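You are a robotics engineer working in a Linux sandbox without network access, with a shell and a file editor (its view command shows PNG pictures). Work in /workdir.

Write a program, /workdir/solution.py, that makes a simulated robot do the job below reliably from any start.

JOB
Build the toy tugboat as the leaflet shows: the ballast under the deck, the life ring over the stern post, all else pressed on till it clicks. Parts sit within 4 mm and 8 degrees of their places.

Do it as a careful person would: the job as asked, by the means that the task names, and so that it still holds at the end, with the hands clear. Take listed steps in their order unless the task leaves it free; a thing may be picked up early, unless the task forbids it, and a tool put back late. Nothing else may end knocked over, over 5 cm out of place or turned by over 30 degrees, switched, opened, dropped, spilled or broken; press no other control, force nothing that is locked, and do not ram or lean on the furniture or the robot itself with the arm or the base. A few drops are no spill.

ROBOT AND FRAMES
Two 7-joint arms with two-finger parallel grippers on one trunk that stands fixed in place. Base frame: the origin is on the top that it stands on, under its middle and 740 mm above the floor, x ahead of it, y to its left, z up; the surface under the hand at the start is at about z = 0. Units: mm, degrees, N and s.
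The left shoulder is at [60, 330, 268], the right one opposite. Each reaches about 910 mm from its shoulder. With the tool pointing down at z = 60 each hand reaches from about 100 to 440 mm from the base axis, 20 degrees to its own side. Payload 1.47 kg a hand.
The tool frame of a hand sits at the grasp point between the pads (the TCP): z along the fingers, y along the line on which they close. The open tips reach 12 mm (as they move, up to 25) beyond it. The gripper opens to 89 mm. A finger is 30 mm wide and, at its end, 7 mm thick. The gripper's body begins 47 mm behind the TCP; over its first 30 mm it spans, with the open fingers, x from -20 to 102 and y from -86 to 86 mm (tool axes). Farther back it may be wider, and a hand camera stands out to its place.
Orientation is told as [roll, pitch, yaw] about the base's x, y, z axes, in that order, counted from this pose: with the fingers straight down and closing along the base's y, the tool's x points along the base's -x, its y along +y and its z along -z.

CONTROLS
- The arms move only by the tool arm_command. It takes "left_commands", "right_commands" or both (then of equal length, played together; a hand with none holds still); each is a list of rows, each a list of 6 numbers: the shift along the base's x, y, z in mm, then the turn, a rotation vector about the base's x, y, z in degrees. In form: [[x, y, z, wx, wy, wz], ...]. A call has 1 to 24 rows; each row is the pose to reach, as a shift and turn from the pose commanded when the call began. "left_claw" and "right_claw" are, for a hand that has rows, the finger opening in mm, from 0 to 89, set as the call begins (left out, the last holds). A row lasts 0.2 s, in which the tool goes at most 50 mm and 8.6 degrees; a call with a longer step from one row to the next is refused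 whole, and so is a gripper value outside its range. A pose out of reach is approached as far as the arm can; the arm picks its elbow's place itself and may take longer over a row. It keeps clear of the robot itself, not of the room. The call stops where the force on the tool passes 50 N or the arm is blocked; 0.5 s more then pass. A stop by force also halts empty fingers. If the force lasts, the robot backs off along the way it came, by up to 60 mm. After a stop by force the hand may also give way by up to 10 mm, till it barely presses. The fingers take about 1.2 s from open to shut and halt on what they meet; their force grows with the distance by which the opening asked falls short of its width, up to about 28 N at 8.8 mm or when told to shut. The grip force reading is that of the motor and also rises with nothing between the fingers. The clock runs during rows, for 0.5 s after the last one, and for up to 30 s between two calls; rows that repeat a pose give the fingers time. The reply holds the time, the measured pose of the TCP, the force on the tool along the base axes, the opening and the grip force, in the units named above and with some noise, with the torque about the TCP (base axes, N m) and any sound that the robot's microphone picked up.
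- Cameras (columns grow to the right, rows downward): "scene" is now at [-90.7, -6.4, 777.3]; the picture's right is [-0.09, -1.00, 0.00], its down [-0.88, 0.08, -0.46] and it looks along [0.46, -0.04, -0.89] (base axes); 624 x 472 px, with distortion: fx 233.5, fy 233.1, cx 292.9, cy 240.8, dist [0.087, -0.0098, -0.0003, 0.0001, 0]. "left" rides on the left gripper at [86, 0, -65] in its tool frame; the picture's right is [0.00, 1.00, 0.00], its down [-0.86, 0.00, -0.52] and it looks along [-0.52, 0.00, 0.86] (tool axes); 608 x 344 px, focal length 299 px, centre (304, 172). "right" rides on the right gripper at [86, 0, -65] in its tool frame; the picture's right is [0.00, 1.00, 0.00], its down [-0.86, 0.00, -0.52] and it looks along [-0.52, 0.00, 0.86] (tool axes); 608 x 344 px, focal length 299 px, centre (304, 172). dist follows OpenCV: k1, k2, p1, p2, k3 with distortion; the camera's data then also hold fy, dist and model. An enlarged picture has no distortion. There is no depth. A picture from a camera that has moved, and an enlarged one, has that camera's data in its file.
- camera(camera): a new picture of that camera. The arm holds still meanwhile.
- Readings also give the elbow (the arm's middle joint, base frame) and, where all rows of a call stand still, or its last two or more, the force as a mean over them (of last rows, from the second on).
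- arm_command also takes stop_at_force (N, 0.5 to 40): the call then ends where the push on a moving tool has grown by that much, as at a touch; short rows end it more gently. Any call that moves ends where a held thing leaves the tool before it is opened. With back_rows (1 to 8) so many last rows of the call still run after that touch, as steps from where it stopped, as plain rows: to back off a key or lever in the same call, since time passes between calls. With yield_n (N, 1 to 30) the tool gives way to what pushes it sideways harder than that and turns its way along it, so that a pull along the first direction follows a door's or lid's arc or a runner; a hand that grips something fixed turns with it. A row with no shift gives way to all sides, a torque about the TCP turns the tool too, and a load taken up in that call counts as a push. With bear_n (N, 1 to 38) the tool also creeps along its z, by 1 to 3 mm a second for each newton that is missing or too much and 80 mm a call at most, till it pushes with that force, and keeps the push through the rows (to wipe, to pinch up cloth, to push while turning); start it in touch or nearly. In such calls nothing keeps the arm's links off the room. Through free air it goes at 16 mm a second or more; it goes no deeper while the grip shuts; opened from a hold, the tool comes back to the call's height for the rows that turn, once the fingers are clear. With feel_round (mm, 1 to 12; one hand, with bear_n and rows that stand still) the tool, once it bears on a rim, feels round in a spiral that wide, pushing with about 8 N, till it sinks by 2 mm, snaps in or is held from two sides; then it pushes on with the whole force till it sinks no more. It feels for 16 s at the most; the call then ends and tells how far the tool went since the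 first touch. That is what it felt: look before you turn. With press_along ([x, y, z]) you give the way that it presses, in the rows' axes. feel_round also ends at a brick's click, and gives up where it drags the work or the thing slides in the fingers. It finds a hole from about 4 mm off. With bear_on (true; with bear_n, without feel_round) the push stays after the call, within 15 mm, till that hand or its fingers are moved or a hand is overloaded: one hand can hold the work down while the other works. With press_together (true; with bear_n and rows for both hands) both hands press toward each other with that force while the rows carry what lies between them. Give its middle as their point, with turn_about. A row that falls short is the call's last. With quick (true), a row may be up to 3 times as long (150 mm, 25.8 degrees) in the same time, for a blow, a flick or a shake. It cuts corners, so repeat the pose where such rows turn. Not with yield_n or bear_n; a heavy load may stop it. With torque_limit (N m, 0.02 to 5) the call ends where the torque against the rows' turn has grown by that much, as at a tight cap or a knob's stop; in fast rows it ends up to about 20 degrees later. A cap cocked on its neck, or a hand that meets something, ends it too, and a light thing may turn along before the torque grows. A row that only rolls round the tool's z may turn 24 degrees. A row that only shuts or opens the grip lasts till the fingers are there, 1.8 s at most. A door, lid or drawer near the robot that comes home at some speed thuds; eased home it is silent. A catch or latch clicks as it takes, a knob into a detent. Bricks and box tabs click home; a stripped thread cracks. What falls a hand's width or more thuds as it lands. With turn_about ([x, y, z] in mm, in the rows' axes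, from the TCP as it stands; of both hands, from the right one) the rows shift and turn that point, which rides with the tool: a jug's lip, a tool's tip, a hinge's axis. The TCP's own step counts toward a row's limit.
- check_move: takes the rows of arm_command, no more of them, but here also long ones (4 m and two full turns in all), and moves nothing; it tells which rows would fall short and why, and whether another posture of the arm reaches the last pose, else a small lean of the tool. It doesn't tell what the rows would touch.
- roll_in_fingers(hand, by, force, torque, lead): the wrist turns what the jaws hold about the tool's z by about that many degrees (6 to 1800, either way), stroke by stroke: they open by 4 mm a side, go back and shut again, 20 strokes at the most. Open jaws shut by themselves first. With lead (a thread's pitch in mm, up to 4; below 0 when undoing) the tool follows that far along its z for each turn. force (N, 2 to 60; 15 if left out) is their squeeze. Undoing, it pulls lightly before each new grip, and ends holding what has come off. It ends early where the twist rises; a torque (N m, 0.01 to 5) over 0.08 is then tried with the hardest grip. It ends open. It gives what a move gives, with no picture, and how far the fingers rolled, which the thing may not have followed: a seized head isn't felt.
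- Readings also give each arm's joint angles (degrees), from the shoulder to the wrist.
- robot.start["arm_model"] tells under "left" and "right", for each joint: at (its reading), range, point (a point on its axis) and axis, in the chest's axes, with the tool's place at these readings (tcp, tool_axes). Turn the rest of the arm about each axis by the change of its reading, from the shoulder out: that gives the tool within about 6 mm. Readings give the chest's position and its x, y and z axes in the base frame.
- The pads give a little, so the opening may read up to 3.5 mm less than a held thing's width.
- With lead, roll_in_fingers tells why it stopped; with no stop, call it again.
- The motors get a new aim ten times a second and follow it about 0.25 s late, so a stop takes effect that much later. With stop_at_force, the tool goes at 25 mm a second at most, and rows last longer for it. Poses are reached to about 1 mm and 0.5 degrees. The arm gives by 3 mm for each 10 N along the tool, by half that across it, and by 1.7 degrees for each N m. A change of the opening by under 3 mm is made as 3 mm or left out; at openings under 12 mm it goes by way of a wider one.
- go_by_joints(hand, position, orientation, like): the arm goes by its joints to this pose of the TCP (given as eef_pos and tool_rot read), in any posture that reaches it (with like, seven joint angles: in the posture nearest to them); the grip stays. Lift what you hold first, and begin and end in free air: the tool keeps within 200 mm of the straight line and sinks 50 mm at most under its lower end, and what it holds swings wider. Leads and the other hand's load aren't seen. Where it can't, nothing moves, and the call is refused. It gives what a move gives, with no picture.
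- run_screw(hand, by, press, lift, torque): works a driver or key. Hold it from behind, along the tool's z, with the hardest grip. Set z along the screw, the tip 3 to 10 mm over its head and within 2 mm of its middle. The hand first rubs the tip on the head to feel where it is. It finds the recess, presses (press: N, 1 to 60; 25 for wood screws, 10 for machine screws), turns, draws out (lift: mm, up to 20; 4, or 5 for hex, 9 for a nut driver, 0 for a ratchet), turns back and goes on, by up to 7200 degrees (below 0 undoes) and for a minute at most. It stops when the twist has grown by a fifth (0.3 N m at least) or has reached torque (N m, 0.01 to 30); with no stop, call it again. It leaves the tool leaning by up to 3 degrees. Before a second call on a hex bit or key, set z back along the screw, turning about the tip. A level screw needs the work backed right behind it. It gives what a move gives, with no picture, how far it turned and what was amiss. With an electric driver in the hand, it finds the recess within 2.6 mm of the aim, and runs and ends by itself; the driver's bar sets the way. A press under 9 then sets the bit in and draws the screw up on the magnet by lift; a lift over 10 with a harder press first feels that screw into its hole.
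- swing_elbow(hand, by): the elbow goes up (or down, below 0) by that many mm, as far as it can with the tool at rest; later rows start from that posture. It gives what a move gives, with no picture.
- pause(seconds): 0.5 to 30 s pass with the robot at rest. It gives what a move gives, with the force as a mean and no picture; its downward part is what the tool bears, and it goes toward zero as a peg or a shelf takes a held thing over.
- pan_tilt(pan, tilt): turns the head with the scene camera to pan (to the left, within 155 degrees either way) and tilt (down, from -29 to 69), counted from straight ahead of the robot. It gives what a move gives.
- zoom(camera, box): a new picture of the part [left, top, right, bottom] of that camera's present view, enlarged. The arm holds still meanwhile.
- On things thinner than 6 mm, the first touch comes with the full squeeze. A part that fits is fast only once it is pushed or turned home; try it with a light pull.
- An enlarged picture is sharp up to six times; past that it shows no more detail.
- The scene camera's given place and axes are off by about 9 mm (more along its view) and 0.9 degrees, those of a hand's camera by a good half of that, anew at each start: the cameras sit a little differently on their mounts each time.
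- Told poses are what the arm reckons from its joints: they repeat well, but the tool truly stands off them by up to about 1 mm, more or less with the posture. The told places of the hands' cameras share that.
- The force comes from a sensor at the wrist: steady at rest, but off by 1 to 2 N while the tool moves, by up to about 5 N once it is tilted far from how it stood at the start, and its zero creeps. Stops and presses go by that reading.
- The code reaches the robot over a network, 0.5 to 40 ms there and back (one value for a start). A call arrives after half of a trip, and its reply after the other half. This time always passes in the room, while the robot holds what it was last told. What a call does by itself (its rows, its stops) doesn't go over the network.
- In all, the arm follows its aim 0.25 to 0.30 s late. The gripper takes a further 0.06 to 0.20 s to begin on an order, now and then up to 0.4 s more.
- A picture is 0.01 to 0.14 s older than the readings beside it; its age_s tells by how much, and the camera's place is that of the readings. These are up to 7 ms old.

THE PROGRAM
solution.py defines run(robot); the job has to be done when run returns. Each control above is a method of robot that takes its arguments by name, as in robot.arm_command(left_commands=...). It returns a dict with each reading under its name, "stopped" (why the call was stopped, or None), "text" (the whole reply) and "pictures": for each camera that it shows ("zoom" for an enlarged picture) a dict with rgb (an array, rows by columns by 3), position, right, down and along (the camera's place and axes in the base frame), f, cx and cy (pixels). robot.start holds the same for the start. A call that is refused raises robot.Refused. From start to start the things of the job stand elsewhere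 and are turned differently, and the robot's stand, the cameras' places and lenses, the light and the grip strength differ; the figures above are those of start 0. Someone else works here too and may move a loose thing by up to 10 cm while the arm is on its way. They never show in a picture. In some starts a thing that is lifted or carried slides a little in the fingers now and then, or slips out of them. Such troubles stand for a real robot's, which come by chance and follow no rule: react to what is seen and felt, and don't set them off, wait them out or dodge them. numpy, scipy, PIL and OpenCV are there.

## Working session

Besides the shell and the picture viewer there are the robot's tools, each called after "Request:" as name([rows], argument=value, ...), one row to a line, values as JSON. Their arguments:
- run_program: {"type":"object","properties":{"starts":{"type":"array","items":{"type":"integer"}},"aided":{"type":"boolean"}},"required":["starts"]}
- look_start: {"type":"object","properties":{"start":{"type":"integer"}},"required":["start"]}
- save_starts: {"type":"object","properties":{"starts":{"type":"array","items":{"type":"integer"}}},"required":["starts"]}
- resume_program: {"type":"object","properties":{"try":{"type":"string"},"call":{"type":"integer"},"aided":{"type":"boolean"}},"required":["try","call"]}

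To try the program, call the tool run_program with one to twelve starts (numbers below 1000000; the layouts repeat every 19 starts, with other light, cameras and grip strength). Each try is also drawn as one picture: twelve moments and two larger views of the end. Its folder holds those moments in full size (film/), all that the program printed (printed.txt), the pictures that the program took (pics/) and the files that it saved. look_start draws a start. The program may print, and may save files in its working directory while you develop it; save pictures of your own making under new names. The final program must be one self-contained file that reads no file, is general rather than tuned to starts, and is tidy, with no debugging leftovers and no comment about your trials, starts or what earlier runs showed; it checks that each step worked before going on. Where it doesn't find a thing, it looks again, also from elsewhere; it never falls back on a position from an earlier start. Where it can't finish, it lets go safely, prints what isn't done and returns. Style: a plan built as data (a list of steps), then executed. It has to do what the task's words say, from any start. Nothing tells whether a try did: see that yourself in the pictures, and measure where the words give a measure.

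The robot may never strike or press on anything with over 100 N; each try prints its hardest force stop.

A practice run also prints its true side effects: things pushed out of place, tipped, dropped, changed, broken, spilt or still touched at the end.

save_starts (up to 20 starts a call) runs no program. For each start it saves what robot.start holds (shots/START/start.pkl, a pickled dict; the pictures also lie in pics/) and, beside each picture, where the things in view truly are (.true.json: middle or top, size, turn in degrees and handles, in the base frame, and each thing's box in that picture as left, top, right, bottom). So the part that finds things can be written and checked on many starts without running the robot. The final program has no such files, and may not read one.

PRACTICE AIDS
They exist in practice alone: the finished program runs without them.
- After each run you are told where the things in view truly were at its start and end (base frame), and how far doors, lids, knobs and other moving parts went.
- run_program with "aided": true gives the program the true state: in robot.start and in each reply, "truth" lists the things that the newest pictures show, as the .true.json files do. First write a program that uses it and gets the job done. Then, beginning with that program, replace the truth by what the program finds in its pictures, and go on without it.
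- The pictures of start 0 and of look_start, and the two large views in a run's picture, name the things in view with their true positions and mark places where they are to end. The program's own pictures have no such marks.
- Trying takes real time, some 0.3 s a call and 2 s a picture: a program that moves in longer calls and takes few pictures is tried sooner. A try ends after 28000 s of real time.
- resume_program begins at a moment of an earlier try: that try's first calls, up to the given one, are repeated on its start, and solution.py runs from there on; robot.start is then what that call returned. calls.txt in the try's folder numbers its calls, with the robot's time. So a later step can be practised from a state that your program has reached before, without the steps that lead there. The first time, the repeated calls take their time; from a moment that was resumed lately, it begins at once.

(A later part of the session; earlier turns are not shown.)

```bash
cd /workdir && cat src/30_vision.py src/34_colours.py src/36_relief.py
```

```text
# ---------------------------------------------------------------- measuring in pictures

DOWN = np.diag([-1.0, 1.0, -1.0, 1.0])
CAMERA_MOUNT = np.array([[0, -0.856, -0.517, 86.2], [1, 0, 0, 0], [0, -0.517, 0.856, -64.0], [0, 0, 0, 1]])
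FINGER_WIDTH = 30.0
FIXED = 1e-4    # the spread of a measure that a fit may not change


def finger_reach(gap):
    """How far the finger tips reach beyond the TCP; the fingers swing on links of 55 mm."""
    return np.sqrt(55.0 ** 2 - (gap / 2 - 9.0) ** 2) - 30.0


def finger_shapes(gap):
    """Both fingers in the tool's frame, a little larger than they are but for their pads."""
    tip = finger_reach(gap)
    return [Solid([(oblong(FINGER_WIDTH + 3, thick, 0.3, 0, side * (gap / 2 + 0.8 + thick / 2)), tip - back)
                   for thick, back in ((42, 75), (9, -1.5))]) for side in (-1, 1)]


class View:
    """A hand camera's picture. The hand's `mount` corrects the place that the robot tells."""

    def __init__(self, picture, hand):
        self.hand, self.gap = hand, hand.gap
        self.rgb = picture["rgb"]
        self.lab = cv2.cvtColor(self.rgb.astype(np.float32) / 255, cv2.COLOR_RGB2Lab)
        self.f, self.centre = picture["f"], np.array([picture["cx"], picture["cy"]]) - 0.5
        self.told = np.eye(4)
        self.told[:3, :3] = Rotation.from_matrix(
            np.c_[picture["right"], picture["down"], picture["along"]]).as_matrix()
        self.told[:3, 3] = picture["position"]
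        self.tool = self.told @ inverse(CAMERA_MOUNT)

    @property
    def pose(self):
        return self.told @ self.hand.mount

    @property
    def fingers(self):
        return finger_shapes(self.gap), self.tool

    def project(self, points):
        local = carry(inverse(self.pose), points)
        return local[..., :2] / np.maximum(local[..., 2:], 1.0) * self.f + self.centre

    def rays(self, pixels):
        flat = (np.asarray(pixels, float) - self.centre) / self.f
        return np.concatenate([flat, np.ones_like(flat[..., :1])], -1)

    def point_at(self, pixel, height):
        eye, ray = self.pose[:3, 3], self.pose[:3, :3] @ self.rays(pixel)
        return eye + ray * (height - eye[2]) / min(ray[2], -0.05)

    def inside(self, pixels, border=0):
        return ((pixels >= border) & (pixels <= np.array(self.rgb.shape[1::-1]) - 1 - border)).all(-1)

    def scale(self, pose):
        """Pixels to the millimetre at a thing."""
        return self.f / max(carry(inverse(self.pose), pose[:3, 3])[2], 60.0)

    def hidden(self, points, things, margin=0.3):
        hidden = np.zeros(len(points), bool)
        for shape, pose in things:
            back = inverse(pose)
            eye, local = carry(back, self.pose[:3, 3]), carry(back, points)
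            covered = np.any([body.hides(eye, local, margin) for body in solids(shape)], 0)
            for body in shape:
                if isinstance(body, Rim) and body.floor is not None:
                    covered &= ~body.shows(eye, local)
            hidden |= covered
        return hidden

    def outline(self, shape, pose, others=(), step=1.5):
        """Points on a thing's visible edges, in its own frame, with their pixels and the edges' normals."""
        eye = carry(inverse(pose), self.pose[:3, 3])
        lines = np.vstack([body.lines(eye) for body in shape])
        ends = np.cumsum(np.linalg.norm(lines[:, 1] - lines[:, 0], axis=1))
        marks = np.arange(step / 2, ends[-1], step)
        index = np.searchsorted(ends, marks)
        along = unit(lines[index, 1] - lines[index, 0])
        points = lines[index, 1] - along * (ends[index] - marks)[:, None]
        placed = carry(pose, points)
        pixels = self.project(placed)
        normals = unit(self.project(carry(pose, points + 0.1 * along)) - pixels)[:, ::-1] * [1, -1]
        keep = (self.inside(pixels, 4) & ~self.hidden(placed, [(shape, pose)], -0.25)
                & ~self.hidden(placed, [self.fingers, *others]))
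        return points[keep], pixels[keep], normals[keep]

    def edges(self, pixels, normals, reach):
        """How far along each normal the likeliest edge lies, and how clear it is (0: none)."""
        steps = np.arange(-reach - 4, reach + 4.01, 0.5)
        profile = 0
        for side in (-1.5, 0, 1.5):
            grid = (pixels + side * normals[:, ::-1] * [1, -1])[:, None] + steps[:, None] * normals[:, None]
            profile = profile + cv2.remap(self.lab, grid.astype(np.float32), None, cv2.INTER_CUBIC,
                                          borderMode=cv2.BORDER_REPLICATE) / 3
        slope = 2 * np.linalg.norm(gaussian_filter1d(profile, 1.8, axis=1, order=1), axis=2)
        peaks = ((slope >= np.roll(slope, 1, 1)) & (slope > np.roll(slope, -1, 1))
                 & (np.abs(steps) <= reach) & (slope > 0.9))
        merit = peaks * np.sqrt(slope) * np.exp(-0.5 * (steps / (0.6 * reach)) ** 2)
        rows, best = np.arange(len(pixels)), np.clip(merit.argmax(1), 1, len(steps) - 2)
        before, at, after = (slope[rows, best + k] for k in (-1, 0, 1))
        offsets = steps[best] + 0.25 * (before - after) / np.minimum(before - 2 * at + after, -1e-6)
        clear = (merit.max(1) > 0) * np.minimum(at / 5, 1)
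        return np.where(clear > 0, offsets, 0), clear

    def match(self, shape, pose, others, reach):
        """Model points with the planes of sight (camera axes) in which the picture shows their edges."""
        points, pixels, normals = self.outline(shape, pose, others)
        if not len(points):
            return points, points, np.zeros(0)
        offsets, weights = self.edges(pixels, normals, max(1.5, reach * self.scale(pose)))
        found = pixels + offsets[:, None] * normals
        return points, unit(np.cross(self.rays(found), self.rays(found + normals[:, ::-1] * [1, -1]))), weights

    def align(self, shape, pose, others, reach):
        """The shift of up to `reach` mm, in pixels, that lays the most of an outline on edges, and its score."""
        _, pixels, normals = self.outline(shape, pose, others, step=2.0)
        if len(pixels) < 10:
            return np.zeros(2), 0.0
        shrink = min(1.0, 1.4 / self.scale(pose))
        small = cv2.GaussianBlur(cv2.resize(self.lab, None, fx=shrink, fy=shrink, interpolation=cv2.INTER_AREA),
                                 (0, 0), 0.8) * np.float32([0.6, 1, 1])
        span = int(reach * self.scale(pose) * shrink) + 1
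        slopes = [np.pad(np.gradient(small, axis=axis), ((span, span + 1), (span, span + 1), (0, 0)))
                  for axis in (1, 0)]
        score = np.zeros((2 * span + 1, 2 * span + 1))
        for (u, v), (nu, nv) in zip(np.round((pixels + 0.5) * shrink - 0.5).astype(int), normals):
            gu, gv = (slope[v:v + 2 * span + 1, u:u + 2 * span + 1] for slope in slopes)
            across = np.linalg.norm(gu * nu + gv * nv, axis=2) - np.linalg.norm(gu * nv - gv * nu, axis=2)
            score += np.tanh(across / 3)
        v, u = np.unravel_index(score.argmax(), score.shape)
        return (np.array([u, v]) - span) / shrink, score.max() / len(pixels)

    def slide(self, pose, shift, normal=(0, 0, 1)):
        """The pose moved within a plane so that it shifts by so many pixels."""
        eye = self.pose[:3, 3]
        ray = self.pose[:3, :3] @ self.rays(self.project(pose[:3, 3]) + shift)
        return shifted(pose, eye + ray * ((pose[:3, 3] - eye) @ normal) / (ray @ normal) - pose[:3, 3])


def motion_rows(planes, points, basis):
    """How the distances of points from planes grow as the points shift and turn in a basis."""
    axes = basis[:3, :3]
    return np.c_[planes @ axes, np.cross(points - basis[:3, 3], planes) @ axes * np.pi / 180]


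def fit(views, shape, pose, spread, others=(), basis=None, prior=None, reaches=(2.5, 1.5, 1.0, 0.6), mount=None):
    """Fits a thing's edges to pictures. Gives its pose and the share of its outline that lies on edges.

    `spread` tells how far it may be off `prior` along and about the axes of `basis`; with `mount`, the
    same for the camera on its hand, which is then corrected as well."""
    prior = pose if prior is None else prior
    basis = prior if basis is None else basis
    hand = views[0].hand
    stiffness = 1 / np.r_[spread, mount if mount is not None else np.full(6, FIXED)] ** 2
    share = 0.0
    for reach in np.maximum(reaches, 1.0 / max(view.scale(pose) for view in views)):
        matches = [view.match(shape, pose, others, reach) for view in views]
        if sum(len(points) for points, _, _ in matches) < 12:
            return pose, 0.0
        for _ in range(4):
            moved = pose @ inverse(prior) @ basis
            rows, errors = [], []
            for view, (points, planes, _) in zip(views, matches):
                camera, placed = view.pose, carry(pose, points)
                planes = planes @ camera[:3, :3].T
                rows.append(np.c_[motion_rows(planes, placed, moved), -motion_rows(planes, placed, camera)])
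                errors.append(((placed - camera[:3, 3]) * planes).sum(1))
            rows, errors = np.vstack(rows), np.concatenate(errors)
            clear = np.concatenate([weights for _, _, weights in matches])
            weights = clear / (1 + (3 * errors / reach) ** 2) / 0.3 ** 2
            off = inverse(basis) @ moved
            strain = np.r_[off[:3, 3], turn_of(off), np.zeros(6)]
            if mount is not None:
                strain[6:] = np.r_[hand.mount[:3, 3], turn_of(hand.mount)]
            step = -np.linalg.solve(rows.T * weights @ rows + np.diag(stiffness),
                                    rows.T * weights @ errors + stiffness * strain)
            pose = moved @ frame(step[:3], step[3:6]) @ inverse(moved) @ pose
            if mount is not None:
                hand.mount = hand.mount @ frame(step[6:9], step[9:])
        share = np.mean((clear > 0) & (np.abs(errors) < 0.8 * reach))
    return pose, share


def best_of(fits):
    return max(fits, key=lambda found: found[1])


def likeliest(views, thing, fits, others):
    """Of fits that show a thing from different sides, the one that explains the most edges."""
    return max(fits, key=lambda found: (found[1] - 0.6) * sum(len(view.outline(thing.shape, found[0], others)[0])
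                                                              for view in views))


def pivoted(thing, pose, turn):
    """A thing's pose after a turn about its middle."""
    middle = carry(pose, thing.middle)
    return frame(middle, turn) @ shifted(pose, -middle)


def flattened(thing, pose, floor):
    """The pose at rest on the floor that comes nearest to a pose."""
    middle = carry(pose, thing.middle)
    lying = min((lying @ level(0, 0, 0, yaw) for lying in thing.lyings for yaw in thing.same_at),
                key=lambda lying: angle_between(lying, pose))
    return level(*middle[:2], floor(middle), turn_of(pose @ inverse(lying))[2]) @ lying


def fit_on_floor(views, thing, pose, others):
    spins = lean_of(pose) > 1 or thing.same_at is not ANY_WAY
    return fit(views, thing.shape, pose, [5, 5, FIXED, FIXED, FIXED, 5 if spins else FIXED], others,
               frame(carry(pose, thing.middle)), reaches=(4, 2.5, 1.5, 1.0, 0.6))


def measure(view, thing, pose, others, reach=8.0):
    """A thing's pose when it has slid or turned a little on what it rests on, and the share that fits."""
    return fit_on_floor([view], thing, view.slide(pose, view.align(thing.shape, pose, others, reach)[0]), others)


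def measure_widely(view, thing, pose, others, reach=20.0, span=15):
    """The same for a thing that may be farther off, and turned by up to `span`."""
    found = measure(view, thing, pose, others)
    if found[1] > 0.8:
        return found
    return best_of([found, *(measure(view, thing, pivoted(thing, pose, (0, 0, yaw)), others, reach)
                             for yaw in range(-span, span + 1, 5))])


def measure_freely(views, thing, guess, others, floor):
    """A thing's pose however it leans, from pictures taken on several sides, and the share that fits."""
    def aligned(pose, reach):
        middle, total, normal, moment = carry(pose, thing.middle), 0, 1e-3 * np.eye(3), 0
        for view in views:
            shift, score = view.align(thing.shape, pose, others, reach)
            ray = unit(view.pose[:3, :3] @ view.rays(view.project(middle) + shift))
            across = max(score, 0) * (np.eye(3) - np.outer(ray, ray))
            total, normal, moment = total + score, normal + across, moment + across @ (view.pose[:3, 3] - middle)
        return shifted(pose, np.linalg.solve(normal, moment)), total

    def best(poses, reach, count):
        return [pose for pose, _ in sorted((aligned(pose, reach) for pose in poses), key=lambda a: -a[1])[:count]]

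    shift = carry(guess, thing.middle)
    guesses = best([guess, *(shifted(lying, shift - carry(lying, thing.middle)) for lying in thing.lyings)], 20, 6)
    for step in (16, 8):
        turns = [(0, 0, 0), (0, 0, -step / 2), (0, 0, step / 2), *np.c_[circle(step, corners=6), np.zeros(6)]]
        guesses = [best([pivoted(thing, guess, turn) for turn in turns], step / 2, 1)[0] for guess in guesses]
    fits = [fit(views, thing.shape, guess, [5, 5, 5, 10, 10, 10], others, frame(carry(guess, thing.middle)),
                reaches=(5, 4, 2.5, 1.5, 1.0, 0.6)) for guess in guesses]
    free = likeliest(views, thing, fits, others)
    flat = fit_on_floor(views, thing, flattened(thing, free[0], floor), others)
    return flat if flat[1] > free[1] - 0.05 else free


def trace(view, thing, pose):
    """Where a thing's outline lies best on edges, within a hand's width of a pose and turned a little from it."""
    poses = [pivoted(thing, pose, (0, 0, yaw)) for yaw in ((0,) if thing.same_at is ANY_WAY else range(-48, 49, 6))]
    pose, (shift, _) = max(((pose, view.align(thing.shape, pose, (), 110)) for pose in poses), key=lambda a: a[1][1])
    return view.slide(pose, shift)


def measure_slip(view, thing, pose, others):
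    """A held part's pose and the share that fits. It may have slid down, or moved any way between the pads."""
    def best_fit(guesses, spread, axes):
        guesses = sorted(guesses, key=lambda guess: -view.align(thing.shape, guess, others, 0.5)[1])
        return best_of(fit([view], thing.shape, guess, spread, others, shifted(axes, carry(guess, thing.middle)))
                       for guess in (pose, *guesses[:3]))

    spin = 3 if thing is BALLAST else FIXED
    slid = best_fit([raised(pose, slip) for slip in range(-14, 15)], [FIXED, FIXED, 2, FIXED, FIXED, spin], np.eye(4))
    if slid[1] > 0.88:
        return slid
    axes = frame(turn=turn_of(view.tool))
    pads = shifted(axes, view.tool[:3, 3] + (finger_reach(view.gap) - 8) * axes[:3, 2])
    moved = best_fit([pads @ frame((x, 0, z), (0, pivot, 0)) @ inverse(pads) @ pose
                      for x, z, pivot in grid((-3, 0, 3), range(-9, 10, 3), (-16, -8, 0, 8, 16))],
                     [1, 0.1, 2, FIXED, 4, spin], axes)
    return moved if moved[1] > slid[1] + 0.08 else slid


def gaze(view, pose, others):
    """The yaw at which the sailor's two dark eyes look, or None if the picture doesn't show both."""
    radius, height = EYES_AT
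    eye = view.pose[:3, 3] - pose[:3, 3]
    yaws = np.degrees(np.arctan2(eye[1], eye[0])) + np.arange(-70, 71)
    band = grid(np.radians(yaws), height + np.arange(-1.5, 1.1, 0.25))
    points = pose[:3, 3] + np.c_[radius * np.cos(band[:, 0]), radius * np.sin(band[:, 0]), band[:, 1]]
    light = cv2.remap(view.lab[..., 0], view.project(points).astype(np.float32)[None], None, cv2.INTER_LINEAR)
    light = gaussian_filter1d(light.reshape(len(yaws), -1), 2, axis=0)
    dark = (1 - light / (median_filter(light, (41, 1), mode="reflect") + 1)).max(1)
    dark[view.hidden(points, [view.fingers, *others]).reshape(len(yaws), -1).any(1)] = 0
    both = np.minimum(dark[:-EYES_APART], dark[EYES_APART:])
    if both.max() < 0.3:
        return None
    side = 1 if both.argmax() < len(both) / 2 else -1
    nearer = np.abs(yaws - yaws[both.argmax() + EYES_APART * (side > 0)]) <= 14
    return np.average(yaws, weights=nearer * (dark > 0.6 * dark[nearer].max())) - side * EYES_APART / 2

# ---------------------------------------------------------------- telling things by their colour

# A tone is log(red / green), log(blue / green) and log(brightness), counted from the table's wood nearby.
TONES = {
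    "wood": (0, 0, 0), "mint": (-0.32, 0.12, 0), "pale": (-0.12, 0.2, 0),
    "red": (1.0, 0.2, -0.5), "orange": (0.38, -0.52, -0.3), "yellow": (-0.03, -0.65, -0.1),
    "green": (-0.7, -0.2, -0.35), "blue": (-0.62, 0.57, -0.1), "navy": (-0.45, 0.71, -1.0),
    "white": (-0.16, 0.29, 0.4), "grey": (-0.2, 0.34, -0.35), "black": (-0.26, 0.22, -1.1),
}


def colour_masks(view):
    """For each tone, the pixels of a whole picture that come nearest to it."""
    red, green, blue = np.moveaxis(np.log(cv2.GaussianBlur(view.rgb.astype(np.float32), (0, 0), 0.8) + 4), -1, 0)
    tones = np.dstack([red - green, blue - green, (red + green + blue) / 3])
    wood = np.float32([0.18, -0.32])
    for width in (0.06, 0.04, 0.03):
        likeness = np.exp(-0.5 * (((tones[..., :2] - wood) / width) ** 2).sum(2)) + 1e-12
        wood = np.clip((likeness[..., None] * tones[..., :2]).sum((0, 1)) / likeness.sum(), (0.1, -0.45), (0.3, -0.24))
    tones[..., :2] -= wood
    lit = sum(np.exp(-0.5 * (((tones[..., :2] - TONES[name][:2]) / 0.05) ** 2).sum(2)) for name in ("wood", "mint"))
    lit = (lit + 1e-4).astype(np.float32)
    tones[..., 2] -= cv2.GaussianBlur(lit * tones[..., 2], (0, 0), 20) / cv2.GaussianBlur(lit, (0, 0), 20)
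    nearest = np.argmin([(((tones - tone) * [1, 1, 0.3]) ** 2).sum(2) for tone in TONES.values()], 0)
    return {name: nearest == k for k, name in enumerate(TONES)}


def morph(mask, operation, radius):
    size = 2 * max(1, round(radius)) + 1
    return cv2.morphologyEx(mask.astype(np.uint8), operation, cv2.getStructuringElement(cv2.MORPH_ELLIPSE, (size, size))) > 0


def patches(mask, least):
    """The outlines of a mask's patches that cover at least so many pixels."""
    outlines, _ = cv2.findContours(mask.astype(np.uint8), cv2.RETR_EXTERNAL, cv2.CHAIN_APPROX_SIMPLE)
    return [outline for outline in map(cv2.convexHull, outlines) if cv2.contourArea(outline) >= least]


def centre_of(outline):
    moments = cv2.moments(outline)
    return np.array([moments["m10"], moments["m01"]]) / max(moments["m00"], 1e-6)


class Sight:
    """A whole picture sorted by colour. Its ground is the table with the trays and the hull."""

    def __init__(self, view):
        self.view, self.masks = view, colour_masks(view)
        ground = morph(self.masks["wood"] | self.masks["mint"] | self.masks["red"], cv2.MORPH_CLOSE, 2)
        _, labels, stats, _ = cv2.connectedComponentsWithStats(ground.astype(np.uint8))
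        self.ground = ground & (stats[labels, cv2.CC_STAT_AREA] > ground.size / 10)
        self.scale = view.f / view.pose[2, 3]

    def filled(self, outlines):
        mask = np.zeros(self.ground.shape, np.uint8)
        for outline in outlines:
            cv2.fillConvexPoly(mask, outline, 1)
        return mask > 0

    def mask_of(self, thing):
        mask = np.any([self.masks[tone] for tone in thing.tones], 0)
        if thing is DECK:
            trays = self.filled(patches(self.mask_of(TRAY), 6000 * self.scale ** 2))
            return morph(mask & trays, cv2.MORPH_OPEN, 6 * self.scale)
        if len(thing.tones) > 1:
            mask = morph(mask, cv2.MORPH_CLOSE, 7 * self.scale)
        return morph(mask, cv2.MORPH_OPEN, 1)

    def sightings(self, thing, floor):
        """Poses in which a thing would cover a patch of its colour on the ground, with scores; the best first."""
        view, mask, found = self.view, self.mask_of(thing), []
        for patch in patches(mask, 0.3 * np.prod(np.ptp(thing.points, axis=0)[1:]) * self.scale ** 2):
            inner = self.filled([patch])
            around = morph(inner, cv2.MORPH_DILATE, 2 + 7 * self.scale) & ~morph(inner, cv2.MORPH_DILATE, 2)
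            trust = min(1.0, self.ground[around].mean() + 0.2) * min(1.0, mask[inner].mean() + thing.motley)
            if trust < 0.6:
                continue
            patch = cv2.convexHull((patch.reshape(-1, 1, 2) + circle(1, corners=8)).reshape(-1, 2).astype(np.float32))
            centre = centre_of(patch)
            place = view.point_at(centre, thing.height / 2)
            for lying in thing.lyings:
                pose = shifted(lying, (*place[:2], floor(place)))
                cover = cv2.convexHull(view.project(carry(pose, thing.points)).astype(np.float32))
                shift = centre - centre_of(cover)
                common, _ = cv2.intersectConvexConvex(cover + shift.astype(np.float32), patch)
                overlap = common / (cv2.contourArea(cover) + cv2.contourArea(patch) - common)
                score = trust * overlap * (1.0 if lean_of(pose) < 1 else 0.9)
                if score > 0.5:
                    found.append((score, view.slide(pose, shift)))
        return sorted(found, key=lambda sighting: -sighting[0])

# ---------------------------------------------------------------- what stands in the way

TALLEST = 280.0    # the height taken for whatever no picture has shown to be free
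MAP_CORNER, MAP_CELLS, CELL = np.array([-210.0, -840.0]), (760, 1120), 1.5


def carve(sights):
    """How high unknown things may stand: space is free where a camera saw through it to the ground."""
    step, levels = 8, np.arange(10.0, TALLEST, 20.0)
    axes = [corner + CELL * step * (np.arange(cells // step) + 0.5) for corner, cells in zip(MAP_CORNER, MAP_CELLS)]
    points = grid(*axes, levels)
    taken = np.ones(len(points), bool)
    for sight in sights:
        clear = morph(sight.ground, cv2.MORPH_CLOSE, 28 * sight.scale)
        pixels = sight.view.project(points)
        seen = np.flatnonzero(sight.view.inside(pixels))
        columns, rows = pixels[seen].round().astype(int).T
        taken[seen[clear[rows, columns]]] = False
    heights = 20.0 * np.cumprod(taken.reshape(len(axes[0]), len(axes[1]), -1), axis=2).sum(2)
    return np.kron(heights, np.ones((step, step))).astype(np.float32)


class Relief:
    """Heights over the table: as they are, and spread sideways by 10 and by 30 mm."""

    def __init__(self, unknown, things):
        self.exact = unknown.copy()
        for thing, pose in things:
            for body in thing.shape:
                if isinstance(body, Solid) or body.floor is not None:
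                    self.paint(body, carry(pose, body.points))
        self.spread = cv2.dilate(self.exact, cv2.getStructuringElement(cv2.MORPH_ELLIPSE, (15, 15)))
        self.wide = cv2.dilate(self.spread, cv2.getStructuringElement(cv2.MORPH_ELLIPSE, (27, 27)))

    def paint(self, body, points):
        cells = (points[:, :2] - MAP_CORNER) / CELL
        low = np.clip(cells.min(0).astype(int), 0, MAP_CELLS)
        high = np.clip(cells.max(0).astype(int) + 1, 0, MAP_CELLS)
        window = self.exact[low[0]:high[0], low[1]:high[1]]
        planes = ConvexHull(cells).equations
        middles = grid(*(np.arange(a, b) + 0.5 for a, b in zip(low, high)))
        covered = (middles @ planes[:, :2].T + planes[:, 2] <= 0).all(1).reshape(window.shape)
        top = points[:, 2].max()
        if isinstance(body, Solid):
            window[covered] = np.maximum(window[covered], top)
        else:
            window[covered & (window <= top + 0.5)] = body.floor

    @staticmethod
    def under(heights, points):
        cells = np.clip(((points[..., :2] - MAP_CORNER) / CELL).astype(int), 0, np.array(MAP_CELLS) - 1)
        return heights[cells[..., 0], cells[..., 1]]

    def headroom(self, heights, points):
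        """By how much each set of points stays above the heights."""
        return (points[..., 2] - self.under(heights, points)).min(-1)
```

```bash
cd /workdir && cat src/38_arm.py src/40_hand.py src/42_planning.py src/50_table.py
```

```text
# ---------------------------------------------------------------- what an arm can reach

OUTWARD = np.diag([1.0, -1.0, -1.0])


def wrap(angles):
    return (np.asarray(angles) + 180.0) % 360.0 - 180.0


class Arm:
    """An arm's joints. A stance is a pose of its tool told round its foot: radius, bearing and height of
    the TCP, then twist (0: the camera outermost), tilt (above 0: the camera dips) and roll."""

    def __init__(self, start, side):
        model = start["arm_model"][side]
        chest, tool = frame(start["chest position"]), frame(model["tcp"])
        chest[:3, :3], tool[:3, :3] = np.transpose(start["chest axes"]), np.transpose(model["tool_axes"])
        self.at, self.limits = np.array(model["at"]), np.array(model["range"])
        self.points, self.axes = carry(chest, model["point"]), unit(np.array(model["axis"]) @ chest[:3, :3].T)
        self.tool, self.foot = chest @ tool, self.points[0] * [1, 1, 0]

    def poses(self, stances):
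        radius, bearing, height, twist, tilt, roll = np.moveaxis(np.asarray(stances, float), -1, 0)
        poses = np.tile(np.eye(4), np.shape(radius) + (1, 1))
        angles = np.stack([bearing + twist, tilt, roll], -1)
        poses[..., :3, :3] = Rotation.from_euler("ZYX", angles, degrees=True).as_matrix() @ OUTWARD
        poses[..., :3, 3] = self.foot + np.stack(
            [radius * np.cos(np.radians(bearing)), radius * np.sin(np.radians(bearing)), height], -1)
        return poses

    def stances(self, poses):
        x, y, height = np.moveaxis(poses[..., :3, 3] - self.foot, -1, 0)
        axes = np.moveaxis(poses[..., :3, :3] @ OUTWARD, (-2, -1), (0, 1))
        yaw, tilt, roll = np.degrees([np.arctan2(axes[1, 0], axes[0, 0]), -np.arcsin(np.clip(axes[2, 0], -1, 1)),
                                      np.arctan2(axes[2, 1], axes[2, 2])])
        bearing = np.degrees(np.arctan2(y, x))
        return np.stack([np.hypot(x, y), bearing, height, wrap(yaw - bearing), tilt, roll], -1)

    def forward(self, joints):
        """The tool's poses, and the joints' points and axes, for rows of joint angles."""
        link, points, axes = np.tile(np.eye(4), (len(joints), 1, 1)), [], []
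        for angle, point, axis in zip((joints - self.at).T, self.points, self.axes):
            points.append(link[:, :3, :3] @ point + link[:, :3, 3])
            axes.append(link[:, :3, :3] @ axis)
            step = np.tile(np.eye(4), (len(joints), 1, 1))
            step[:, :3, :3] = Rotation.from_rotvec(np.outer(angle, axis), degrees=True).as_matrix()
            step[:, :3, 3] = point - step[:, :3, :3] @ point
            link = link @ step
        return link @ self.tool, np.stack(points, 1), np.stack(axes, 1)

    def forearm(self, joints):
        """Points along the middle of the arm, from the elbow to the flange."""
        points = self.forward(joints)[1]
        return np.concatenate([np.linspace(points[:, k], points[:, k + 1], 6, axis=1) for k in (3, 5)], 1)

    def solve(self, poses):
        """Joint angles with the elbow up for tool poses, and by how much they fall short."""
        radius, bearing, _, twist, _, _ = self.stances(poses).T
        way, out = self.axes[0, 2], np.clip((radius - 200) / 500, 0, 1)
        joints = np.c_[way * bearing, 85 * out - 20, 0 * out, 175 - 125 * out, 0 * out, 5 + 60 * out, -way * twist]
        for _ in range(30):
            tools, points, axes = self.forward(joints)
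            turns = Rotation.from_matrix(poses[:, :3, :3] @ tools[:, :3, :3].transpose(0, 2, 1)).as_rotvec()
            errors = np.c_[poses[:, :3, 3] - tools[:, :3, 3], 300 * turns]
            rates = np.concatenate([np.cross(axes, tools[:, None, :3, 3] - points), 300 * axes], 2)
            rates *= np.array([1, 1, 0.5, 1, 1, 1, 1])[:, None]
            steps = rates @ np.linalg.solve(rates.transpose(0, 2, 1) @ rates + 400 * np.eye(6), errors[..., None])
            steps = np.degrees(steps[..., 0]) * [1, 1, 0.5, 1, 1, 1, 1]
            steps /= np.maximum(np.abs(steps).max(1, keepdims=True) / 20, 1)
            joints = np.clip(joints + steps, *self.limits.T)
        return joints, np.linalg.norm(errors, axis=1)

# ---------------------------------------------------------------- moving a hand

class Setback(Exception):
    """Something didn't go as planned. The step is taken up anew."""


class Hand:
    """One arm with its gripper and camera."""

    def __init__(self, robot, readings, side):
        self.robot, self.readings, self.side = robot, readings, side
        self.arm, self.mount, self.clicks = Arm(robot.start, side), np.eye(4), 0
        self.bias_shift, self.bias_turn = np.zeros(3), np.eye(3)
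        self.learn_bias(View(robot.start["pictures"][side], self), 1.0)
        self.aim = self.pose

    def reading(self, name):
        return np.array(self.readings[f"{self.side}_{name}"], float)

    @property
    def gap(self):
        return float(self.reading("finger_gap"))

    @property
    def joints(self):
        return self.reading("joint angles")

    @property
    def swivel(self):
        """How far the upper arm is rolled out of the posture with the elbow up."""
        return abs(self.joints[2])

    @property
    def force(self):
        return self.reading("force")

    @property
    def pose(self):
        """The TCP, reckoned as the camera's place is."""
        pose = np.eye(4)
        turn = Rotation.from_euler("xyz", self.reading("tool_rot"), degrees=True).as_matrix()
        pose[:3, :3] = self.bias_turn @ turn @ DOWN[:3, :3]
        pose[:3, 3] = self.reading("eef_pos") + self.bias_shift
        return pose

    def learn_bias(self, view, weight):
        off = view.tool @ inverse(self.pose)
        self.bias_shift = self.bias_shift + weight * (view.tool - self.pose)[:3, 3]
        self.bias_turn = frame(turn=weight * turn_of(off))[:3, :3] @ self.bias_turn

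    def call(self, control, **arguments):
        try:
            reply = getattr(self.robot, control)(**arguments)
        except self.robot.Refused as refusal:
            raise Setback(f"the robot refused {control}: {refusal}") from refusal
        self.readings.update({key: value for key, value in reply.items() if key != "pictures"})
        heard = " ".join(line for line in reply["text"].splitlines() if line.startswith("heard"))
        self.clicks += heard.count("snap") - heard.count("pop")
        return reply

    def command(self, rows, claw=None, **options):
        options[f"{self.side}_commands"] = np.round(rows, 3).tolist()
        if claw is not None:
            options[f"{self.side}_claw"] = float(claw)
        reply = self.call("arm_command", **options)
        self.aim = self.aim_after(rows[-1])
        miss = self.row_to(self.pose)
        astray = reply["stopped"] or "bear_n" in options or np.linalg.norm(miss) > 2
        self.aim = self.aim_after(miss * (1 if astray else 0.3))
        return reply

    def aim_after(self, row):
        """Rows count from the pose last commanded, which the tool misses a little, anew each time."""
        return frame(self.aim[:3, 3] + row[:3], turn_of(frame(turn=row[3:]) @ self.aim))

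    def row_to(self, goal):
        return np.r_[goal[:3, 3] - self.aim[:3, 3], turn_of(goal @ inverse(self.aim))]

    def move(self, goal, pace=40.0, claw=None, **options):
        """Goes straight to a pose at `pace` mm a row. Gives the reply."""
        while True:
            row = self.row_to(goal)
            count = int(max(np.linalg.norm(row[:3]) / pace, np.linalg.norm(row[3:]) / 8.0)) + 1
            reply = self.command([row * (k + 1) / count for k in range(min(count, 24))], claw, **options)
            if count <= 24 or reply["stopped"] or np.linalg.norm(self.row_to(goal)) > np.linalg.norm(row) - 1:
                return reply

    def rows_through(self, poses):
        """The rows of one call that lead through poses; their turn may pass half a circle."""
        rows = np.array([self.row_to(pose) for pose in poses])
        for before, row in zip(rows, rows[1:]):
            if np.linalg.norm(row[3:] - before[3:]) > 180:
                row[3:] -= 360 * unit(row[3:])
        return rows

    def follow(self, path, claw=None):
        """Goes along finely spaced poses as fast as rows allow. Gives whether it got to the end."""
        while True:
            rows, chosen, last = self.rows_through(path), [], np.zeros(6)
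            for k, row in enumerate(rows):
                ahead = rows[min(k + 1, len(rows) - 1)] - last
                if k == len(rows) - 1 or np.linalg.norm(ahead[:3]) > 46 or np.linalg.norm(ahead[3:]) > 8.3:
                    chosen, last = chosen + [k], row
            chosen = chosen[:24]
            reply = self.command(rows[chosen], claw)
            if reply["stopped"] or distance(self.pose, path[chosen[-1]]) > 8:
                return False
            path = path[chosen[-1] + 1:]
            if not len(path):
                return True

    def can(self, poses):
        rows = np.round(self.rows_through(poses), 3).tolist()
        return "every row is in reach" in self.call("check_move", **{f"{self.side}_commands": rows})["text"]

    def bear(self, force, idle):
        """Pushes down with that force over the `idle` reading. Makes up for the arm's give, which shoves sideways."""
        felt, rows = self.force - idle, np.zeros((4, 6))
        outward = unit((self.pose[:3, 3] - self.arm.foot) * [1, 1, 0])
        rows[:, :3] = np.outer((0.5, 0.8, 1, 1), 0.15 * (felt * [1, 1, 0] - (force - felt[2]) * outward))
        if idle[2] + force <= 38:
            return self.command(rows, bear_n=float(max(idle[2] + force, 1)), press_along=[0, 0, -1])
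        rows[:, 2] = np.multiply((0.5, 0.8, 1, 1), -0.25 * min(force - felt[2], 8))
        return self.command(rows)

    def drag(self, shift, idle):
        """Goes sideways while pushing down lightly."""
        rows = np.outer(np.arange(1, 9) / 8, np.r_[shift, 0, 0, 0])
        self.command(rows, bear_n=float(max(idle[2] + 4, 1)), press_along=[0, 0, -1])

    def touch(self, goal, pace=0.75):
        """Creeps toward a pose. Gives whether the tool met something on the way."""
        return bool(self.move(goal, pace, stop_at_force=3)["stopped"])

    def stir(self, radius):
        """Circles three times while pushing down lightly."""
        steps = np.arange(1, 25)
        rows = np.zeros((len(steps), 6))
        rows[:, :2] = circle(radius, corners=8)[steps % 8] * np.minimum(np.minimum(steps, 24 - steps) / 4, 1)[:, None]
        rows[:, 2] = -np.minimum(0.4 * steps, 1 + 0.04 * steps)
        self.command(rows, stop_at_force=10)

    def go_by_joints(self, goal):
        """Goes through free air to a pose, in the posture with the elbow up."""
        angles = Rotation.from_matrix((goal @ DOWN)[:3, :3]).as_euler("xyz", degrees=True)
        self.call("go_by_joints", hand=self.side, position=goal[:3, 3].tolist(), orientation=angles.tolist(),
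                  like=self.arm.solve(goal[None])[0][0].tolist())
        self.aim = self.pose

    def lift_elbow(self):
        """Brings an elbow that has sagged sideways back up."""
        joints, _ = self.arm.solve(self.pose[None])
        sag = self.arm.forward(joints)[1][0, 3, 2] - self.reading("elbow")[2]
        if sag > 35 and self.swivel < 85:
            self.call("swing_elbow", hand=self.side, by=float(sag))

    def grip(self, opening):
        return self.command([np.zeros(6)], opening)

    def look(self, at=None, size=None):
        """A picture; with points `at`, enlarged so that they and `size` mm around them fill it."""
        if at is None:
            view = View(self.call("camera", camera=self.side)["pictures"][self.side], self)
        else:
            lens = self.robot.start["pictures"][self.side]
            whole = np.array(lens["rgb"].shape[1::-1], float)
            local = carry(inverse(self.pose @ CAMERA_MOUNT @ self.mount), np.atleast_2d(at))
            depth = np.maximum(local[:, 2:], 40.0)
            pixels, rim = local[:, :2] / depth * lens["f"] + [lens["cx"], lens["cy"]], size / depth * lens["f"]
            low, high = np.clip((pixels - rim).min(0), 0, whole), np.clip((pixels + rim).max(0), 0, whole)
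            extent = whole * np.clip(((high - low) / whole).max(), 0.2, 0.98)
            corner = np.clip((low + high - extent) / 2, 0, whole - extent)
            reply = self.call("zoom", camera=self.side, box=np.r_[corner, corner + extent].round(2).tolist())
            view = View(reply["pictures"]["zoom"], self)
        self.learn_bias(view, 0.3)
        return view


# ---------------------------------------------------------------- choosing grasps and ways

OPEN_BY = 8.0    # how much wider than a part the fingers stand on their way to it
PAD_SETTINGS = [(0, 0), (180, 0), *product((-14, -7, 7, 14), (3,)),
                *product((-28, -21, -14, 14, 21, 28, *range(45, 180, 15), *range(-165, -30, 15)), (11,))]


@lru_cache(None)
def finger_points(gap, margin):
    """Points on both fingers, from closed on `gap` to opened a little, in the tool's frame."""
    back, x, out, side = grid((0, 4, 9, 15, 22, 30, 40), np.linspace(-1, 1, 9), (0, 0.5, 1), (-1, 1)).T
    y = gap / 2 + out * (OPEN_BY / 2 + 7 + 0.4 * back + margin)
    return np.c_[x * (FINGER_WIDTH / 2 + margin), side * y, finger_reach(gap) - back]


@lru_cache(None)
def body_points(gap):
    """Points on the gripper's links, body and camera and on the wrist, in the tool's frame."""
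    half = max(58.0, (gap + OPEN_BY) / 2 + 42)
    return np.vstack([grid((-15, 15), (-half + 14, -gap / 2 - 12, gap / 2 + 12, half - 14), (-28,)),
                      grid((-20, 0, 20), np.linspace(-half, half, 11), (-47, -77)),
                      grid((40, 56, 72, 88, 104), (-30, -10, 10, 30), (-45, -72, -100)),
                      *(np.c_[circle(45, corners=14), np.full(14, z)] for z in (-100, -135, -170, -210, -250))])


def strain(arm, poses, gap, relief):
    """How ill poses suit an arm with its fingers `gap` apart: without end where it falls short or hits a thing."""
    fingers, body = carry(poses, finger_points(gap, -0.5)), carry(poses, body_points(gap))
    free = (relief.headroom(relief.exact, fingers) > 0.4) & (relief.headroom(relief.spread, body) > 5)
    costs = np.full(len(poses), np.inf)
    if not free.any():
        return costs
    poses, body = poses[free], body[free]
    joints, shortfall = arm.solve(poses)
    radius = arm.stances(poses)[:, 0]
    slack = np.minimum(joints - arm.limits[:, 0], arm.limits[:, 1] - joints)
    other_foot = np.linalg.norm(poses[:, :2, 3] - arm.foot[:2] * [1, -1], axis=1)
    cost = (0.08 * np.degrees(np.arccos(np.clip(-poses[:, 2, 2], -1, 1))) + 0.5 * (joints[:, 6] / 90) ** 2
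            + np.maximum(radius - 580, 0) / 60 + np.maximum(240 - other_foot, 0) ** 2 / 600
            + np.maximum(8 - slack[:, :6].min(1), 0) / 3
            + sum(price * (relief.headroom(relief.exact, carry(poses, finger_points(gap, margin))) < 0.4)
                  for margin, price in ((1.0, 4.0), (4.0, 1.5)))
            + 1.5 * (relief.headroom(relief.wide, body) < 15))
    clear = relief.headroom(relief.wide, arm.forearm(joints)) > 55
    costs[free] = np.where((shortfall < 1) & (slack[:, 6] > 12) & clear, cost, np.inf)
    return costs


def pad_place(part, grip, tilt, play):
    """Where the finger tips go on a grip's strip for a tilted tool, as (sideways, height), and how long a stretch
    of it lies within `play` of the pads' middle. Their corners stay off whatever the part could rest on."""
    sine, cosine = np.sin(np.radians(tilt)), np.cos(np.radians(tilt))
    ahead, across = np.array([sine, -cosine]), np.array([cosine, sine])
    rise = FINGER_WIDTH / 2 * abs(sine)
    tips = grid(np.arange(-16, 17), grip.low + rise + np.arange(-24, grip.high - grip.low + 12))
    corners = tips[:, None] + np.outer((-0.5, 0.5), FINGER_WIDTH * across)
    allowed = np.ones(len(tips), bool)
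    if abs(tilt) <= 90:
        allowed &= corners[..., 1].min(1) >= grip.low - 0.01
    if abs(tilt) > 90:
        allowed &= corners[..., 1].max(1) <= part.height - 1
    if 30 < abs(tilt) < 150:
        allowed &= (np.sign(tilt) * corners[..., 0]).max(1) <= np.abs(part.points[:, :2]).max(0).min() - 1
    strip = grid((0,), np.arange(grip.low + 0.25, grip.high, 0.5)) - tips[:, None]
    depth, side = -strip @ ahead, strip @ across
    covered = (depth >= 4 * sine ** 2) & (depth <= 30) & (np.abs(side) <= play + 0.1)
    stretch = np.minimum(0.5 * covered.sum(1), 16) * allowed
    best = np.argmax(stretch - 0.04 * (np.abs(side) * covered).max(1) - 0.03 * (depth * covered).max(1))
    return tips[best], stretch[best]


@dataclass(frozen=True, eq=False)
class Grasp:
    tool: np.ndarray    # the tool's pose in the part's frame
    width: float
    cost: float


@lru_cache(None)
def grasps_of(part):
    grasps = []
    for grip, (tilt, play) in product(part.grips, PAD_SETTINGS):
        (sideways, height), stretch = pad_place(part, grip, tilt, play)
        tool = frame((sideways, 0, height), (0, -tilt, 0)) @ DOWN @ frame((0, 0, -finger_reach(grip.width)))
        if stretch >= 3.5:
            cost = 0.1 * (16 - stretch) + 0.9 * max(7.5 - stretch, 0) ** 2 + 0.04 * play
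            grasps += [Grasp(level(grip.x, 0, 0, yaw) @ shifted(tool, (aside, 0, 0)), grip.width, cost + abs(aside) / 3)
                       for yaw in grip.yaws for aside in ((0, -9, 9) if tilt == 0 else (0,))]
    return grasps


def grasp_strains(arm, grasps, poses, relief):
    """The strain of each grasp on a part in the pose that goes with it."""
    tools = poses @ np.array([grasp.tool for grasp in grasps])
    widths, costs = np.array([grasp.width for grasp in grasps]), np.full(len(grasps), np.inf)
    sensible = (tools[:, 2, 2] < -0.05) & (np.abs(tools[:, 2, 1]) < 0.4)
    for width in set(widths[sensible]):
        chosen = sensible & (widths == width)
        costs[chosen] = strain(arm, tools[chosen], width, relief) + 10 * np.abs(tools[chosen, 2, 1])
    return costs


def transfers(arm, grasps, costs, goals, relief):
    """The best ways for grasps to take a part to one of the goals, as (cost, grasp, goal)."""
    goals, able = np.array(goals), np.flatnonzero(np.isfinite(costs))
    pairs = grid(able, range(len(goals))).astype(int)
    if not len(pairs):
        return []
    tools = goals[pairs[:, 1]] @ np.array([grasp.tool for grasp in grasps])[pairs[:, 0]]
    order = np.argsort(costs[pairs[:, 0]] + 4 * (1 + tools[:, 2, 2]) + (arm.stances(tools)[:, 3] / 130) ** 2)
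    found = []
    for batch in np.array_split(pairs[order[:6000]], 1 + min(len(pairs), 6000) // 500):
        totals = costs[batch[:, 0]] + grasp_strains(arm, [grasps[k] for k in batch[:, 0]], goals[batch[:, 1]], relief)
        found += [(total, grasps[k], goals[j]) for total, (k, j) in zip(totals, batch) if total < np.inf]
        if len(found) > 150:
            break
    return found


def routes(arm, start, end, points, relief, floor):
    """Ways from pose to pose on which the tool's points pass over everything and over `floor`; the best first."""
    first, last = arm.stances(np.array([start, end]))
    t = np.linspace(0, 1, 41)
    line = start[:2, 3] + np.outer(t, end[:2, 3] - start[:2, 3]) - arm.foot[:2]
    straight, found = np.linspace(first, last, len(t)), []
    straight[:, 0], straight[:, 1] = np.hypot(*line.T), np.degrees(np.arctan2(line[:, 1], line[:, 0]))
    for middle_radius in (None, 240, 320, 420, 520):
        stances = straight.copy() if middle_radius is None else np.linspace(first, last, len(t))
        if middle_radius is not None:
            stances[:, 0] += (middle_radius - stances[:, 0]) * np.minimum(1, 1.3 * np.sin(np.pi * t))
        along = np.r_[0, np.cumsum(np.linalg.norm(np.diff(arm.poses(stances)[:, :2, 3], axis=0), axis=1))]
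        swept = carry(arm.poses(stances), points)
        needed = stances[:, 2] + (np.maximum(relief.under(relief.spread, swept) + 15, floor) - swept[..., 2]).max(1)
        needed = np.maximum(needed, np.maximum(np.r_[needed[1:], 0], np.r_[0, needed[:-1]]))
        apart = np.abs(along - along[:, None]) + 100 * np.abs(t - t[:, None])
        stances[:, 2] = np.maximum(stances[:, 2], (needed - apart + np.minimum(apart, 30)).max(1))
        joints, shortfall = arm.solve(arm.poses(stances[::2]))
        if shortfall.max() < 1 and relief.headroom(relief.wide, arm.forearm(joints)).min() > 55:
            fine = np.transpose([np.interp(np.linspace(0, 1, 201), t, column) for column in stances.T])
            found.append((along[-1] + 3 * stances[:, 2].max(), arm.poses(fine)))
    return [way for _, way in sorted(found, key=lambda route: route[0])]


def vantages(arm, point, reach, tilts, aside):
    """Poses of the tool from which its camera has a point before it, `reach` away and clear of the fingers."""
    twist, tilt = grid(np.arange(-150, 151, 15), tilts).T
    poses = arm.poses(np.c_[np.tile(arm.stances(frame(point))[:3], (len(twist), 1)), twist, tilt, 0 * tilt])
    poses[:, :3, 3] -= poses[:, :3, :3] @ carry(CAMERA_MOUNT, (aside, -0.1 * reach, reach))
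    return poses

# ---------------------------------------------------------------- what is known of the table

class Table:
    """Where the trays, the hull and the loose parts are, and which parts are on the boat."""

    def __init__(self):
        self.unknown = np.full(MAP_CELLS, TALLEST, np.float32)
        self.trays, self.places, self.mounted = [], {}, []
        self.faced = set()    # the round parts of which it is known where their front is

    def seat(self, part):
        return self.places[HULL] @ frame(part.seat)

    def seats(self, part):
        return [self.seat(part) @ level(0, 0, 0, yaw) for yaw in (ONE_WAY if part in self.faced else part.same_at)]

    def is_seated(self, part):
        place = self.places[part]
        return any(distance(place, seat) < 3.5 and angle_between(place, seat) < 8 for seat in self.seats(part))

    def add_to_boat(self, part):
        self.places.pop(part, None)
        self.mounted.append(part)

    def missing(self):
        return [part for part in PARTS if part not in self.mounted]

    def model(self, thing):
        """A thing as it looks now: the hull is one with all that has clicked onto it."""
        if thing is not HULL:
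            return thing
        bodies = [body.moved(np.array(part.seat)) for part in self.mounted if part.clicks
                  for body in part.shape if body.points[:, 2].max() > 0]
        return replace(HULL, shape=HULL.shape + bodies)

    def boat(self):
        if HULL not in self.places:
            return []
        return [(HULL, self.places[HULL])] + [(part, self.seat(part)) for part in self.mounted]

    def things(self, but=None):
        loose = [(thing, pose) for thing, pose in self.places.items() if thing is not HULL]
        return [(thing, pose) for thing, pose in self.boat() + loose if thing is not but]

    def around(self, thing):
        """The shapes that may hide a thing."""
        return [(other.shape, pose) for other, pose in self.things(thing)
                if not (thing is HULL and other in self.mounted and other.clicks)]

    def relief(self, but=None):
        return Relief(self.unknown, [(TRAY, pose) for pose in self.trays] + self.things(but))

    def top(self):
        """The height over which a hand passes the boat and all loose parts, wherever they stand."""
        return 12 + max([HULL.height] + [part.seat[2] + part.height for part in self.mounted])

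    def floors(self, thing):
        """A function that tells how high a thing rests at a place."""
        if thing in (HULL, TRAY):
            return lambda place: 0.0
        relief = Relief(0 * self.unknown, [(TRAY, pose) for pose in self.trays] + self.boat())
        spots = grid(range(-8, 9, 4), range(-8, 9, 4))
        return lambda place: float(np.median(relief.under(relief.exact, place[:2] + spots)))

    def sightings(self, sights, things, least=0.8):
        """The clear sightings of some things as (score, pose, view, thing); the best first."""
        found = []
        for thing in things:
            floor = self.floors(thing)
            found += [(score, pose, sight.view, thing) for sight in sights
                      for score, pose in sight.sightings(thing, floor) if score > least]
        return sorted(found, key=lambda sighting: -sighting[0])

    def leads(self, sights, part, hint):
        """Poses in which a lost part may lie: where its colour shows, and where its outline does near a hint."""
        leads = [pose for _, pose, _, _ in self.sightings(sights, [part], 0.5)]
        leads = [pose for pose in leads if not any(self.is_near(other, carry(pose, part.middle), 12) for other in PARTS)]
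        if hint is not None and len(sights) == 1:
            flat = level(*hint[:2, 3], self.floors(part)(hint[:3, 3]), yaw_of(hint))
            leads.insert(0 if part is DECK else len(leads), trace(sights[0].view, part, flat))
        return leads

    def notice(self, sights, but=None):
        """Takes note of whatever shows clearly in the pictures and isn't known to be there."""
        self.notice_trays(sights)
        settled = [but]
        for things, least in (([HULL], 0.65 if self.mounted else 0.8), (self.missing(), 0.8)):
            for _, pose, view, thing in self.sightings(sights, [thing for thing in things if thing is not but], least):
                middle = carry(pose, thing.middle)
                if thing in settled or any(other is not HULL and self.is_near(other, middle, 20) for other in settled):
                    continue
                settled.append(thing)
                if not self.is_near(thing, middle, 15):
                    self.places[thing] = self.headed(view, thing, pose) if len(thing.same_at) == 1 else pose
                    self.faced.discard(thing)

    def notice_trays(self, sights):
        seen = []
        for _, pose, view, _ in self.sightings(sights, [TRAY]):
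            if all(distance(pose, other) > 150 for other in seen):
                seen.append(measure(view, TRAY, pose, ())[0])
        self.trays = seen + [old for old in self.trays if all(distance(old, new) > 150 for new in seen)]

    def is_near(self, thing, point, within):
        return thing in self.places and np.linalg.norm(carry(self.places[thing], thing.middle) - point) < within

    def headed(self, view, thing, pose):
        """The pose of hull or deck, whichever end is the bow."""
        fits = [measure_widely(view, self.model(thing), pose @ level(0, 0, 0, yaw), ()) for yaw in TWO_WAYS]
        return best_of(fits)[0]

    def spots(self, part, near, feet):
        """A few free places on the table where a part can be put down and taken anew."""
        relief, places = self.relief(part), grid(range(100, 640, 20), range(-560, 570, 20))
        radius = np.abs(part.points[:, :2]).max() + 10
        around = places[:, None] + np.vstack([circle(radius), circle(radius / 2)])
        reach = np.linalg.norm(places[:, None] - np.array(feet)[:, :2], axis=2)
        hull = self.places.get(HULL, frame(near))
        costs = (np.linalg.norm(places - near[:2], axis=1) + np.linalg.norm(places - hull[:2, 3], axis=1)
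                 + 6 * np.maximum(260 - reach.min(1), 0) + 2 * np.maximum(reach.max(1) - 560, 0)
                 + relief.under(relief.wide, places[:, None] + circle(90)).mean(1) * 3)
        chosen = []
        for place in places[np.argsort(costs)][relief.under(relief.wide, around).max(1)[np.argsort(costs)] == 0]:
            if len(chosen) < 4 and all(np.linalg.norm(place - other) > 70 for other in chosen):
                chosen.append(place)
        return chosen
```

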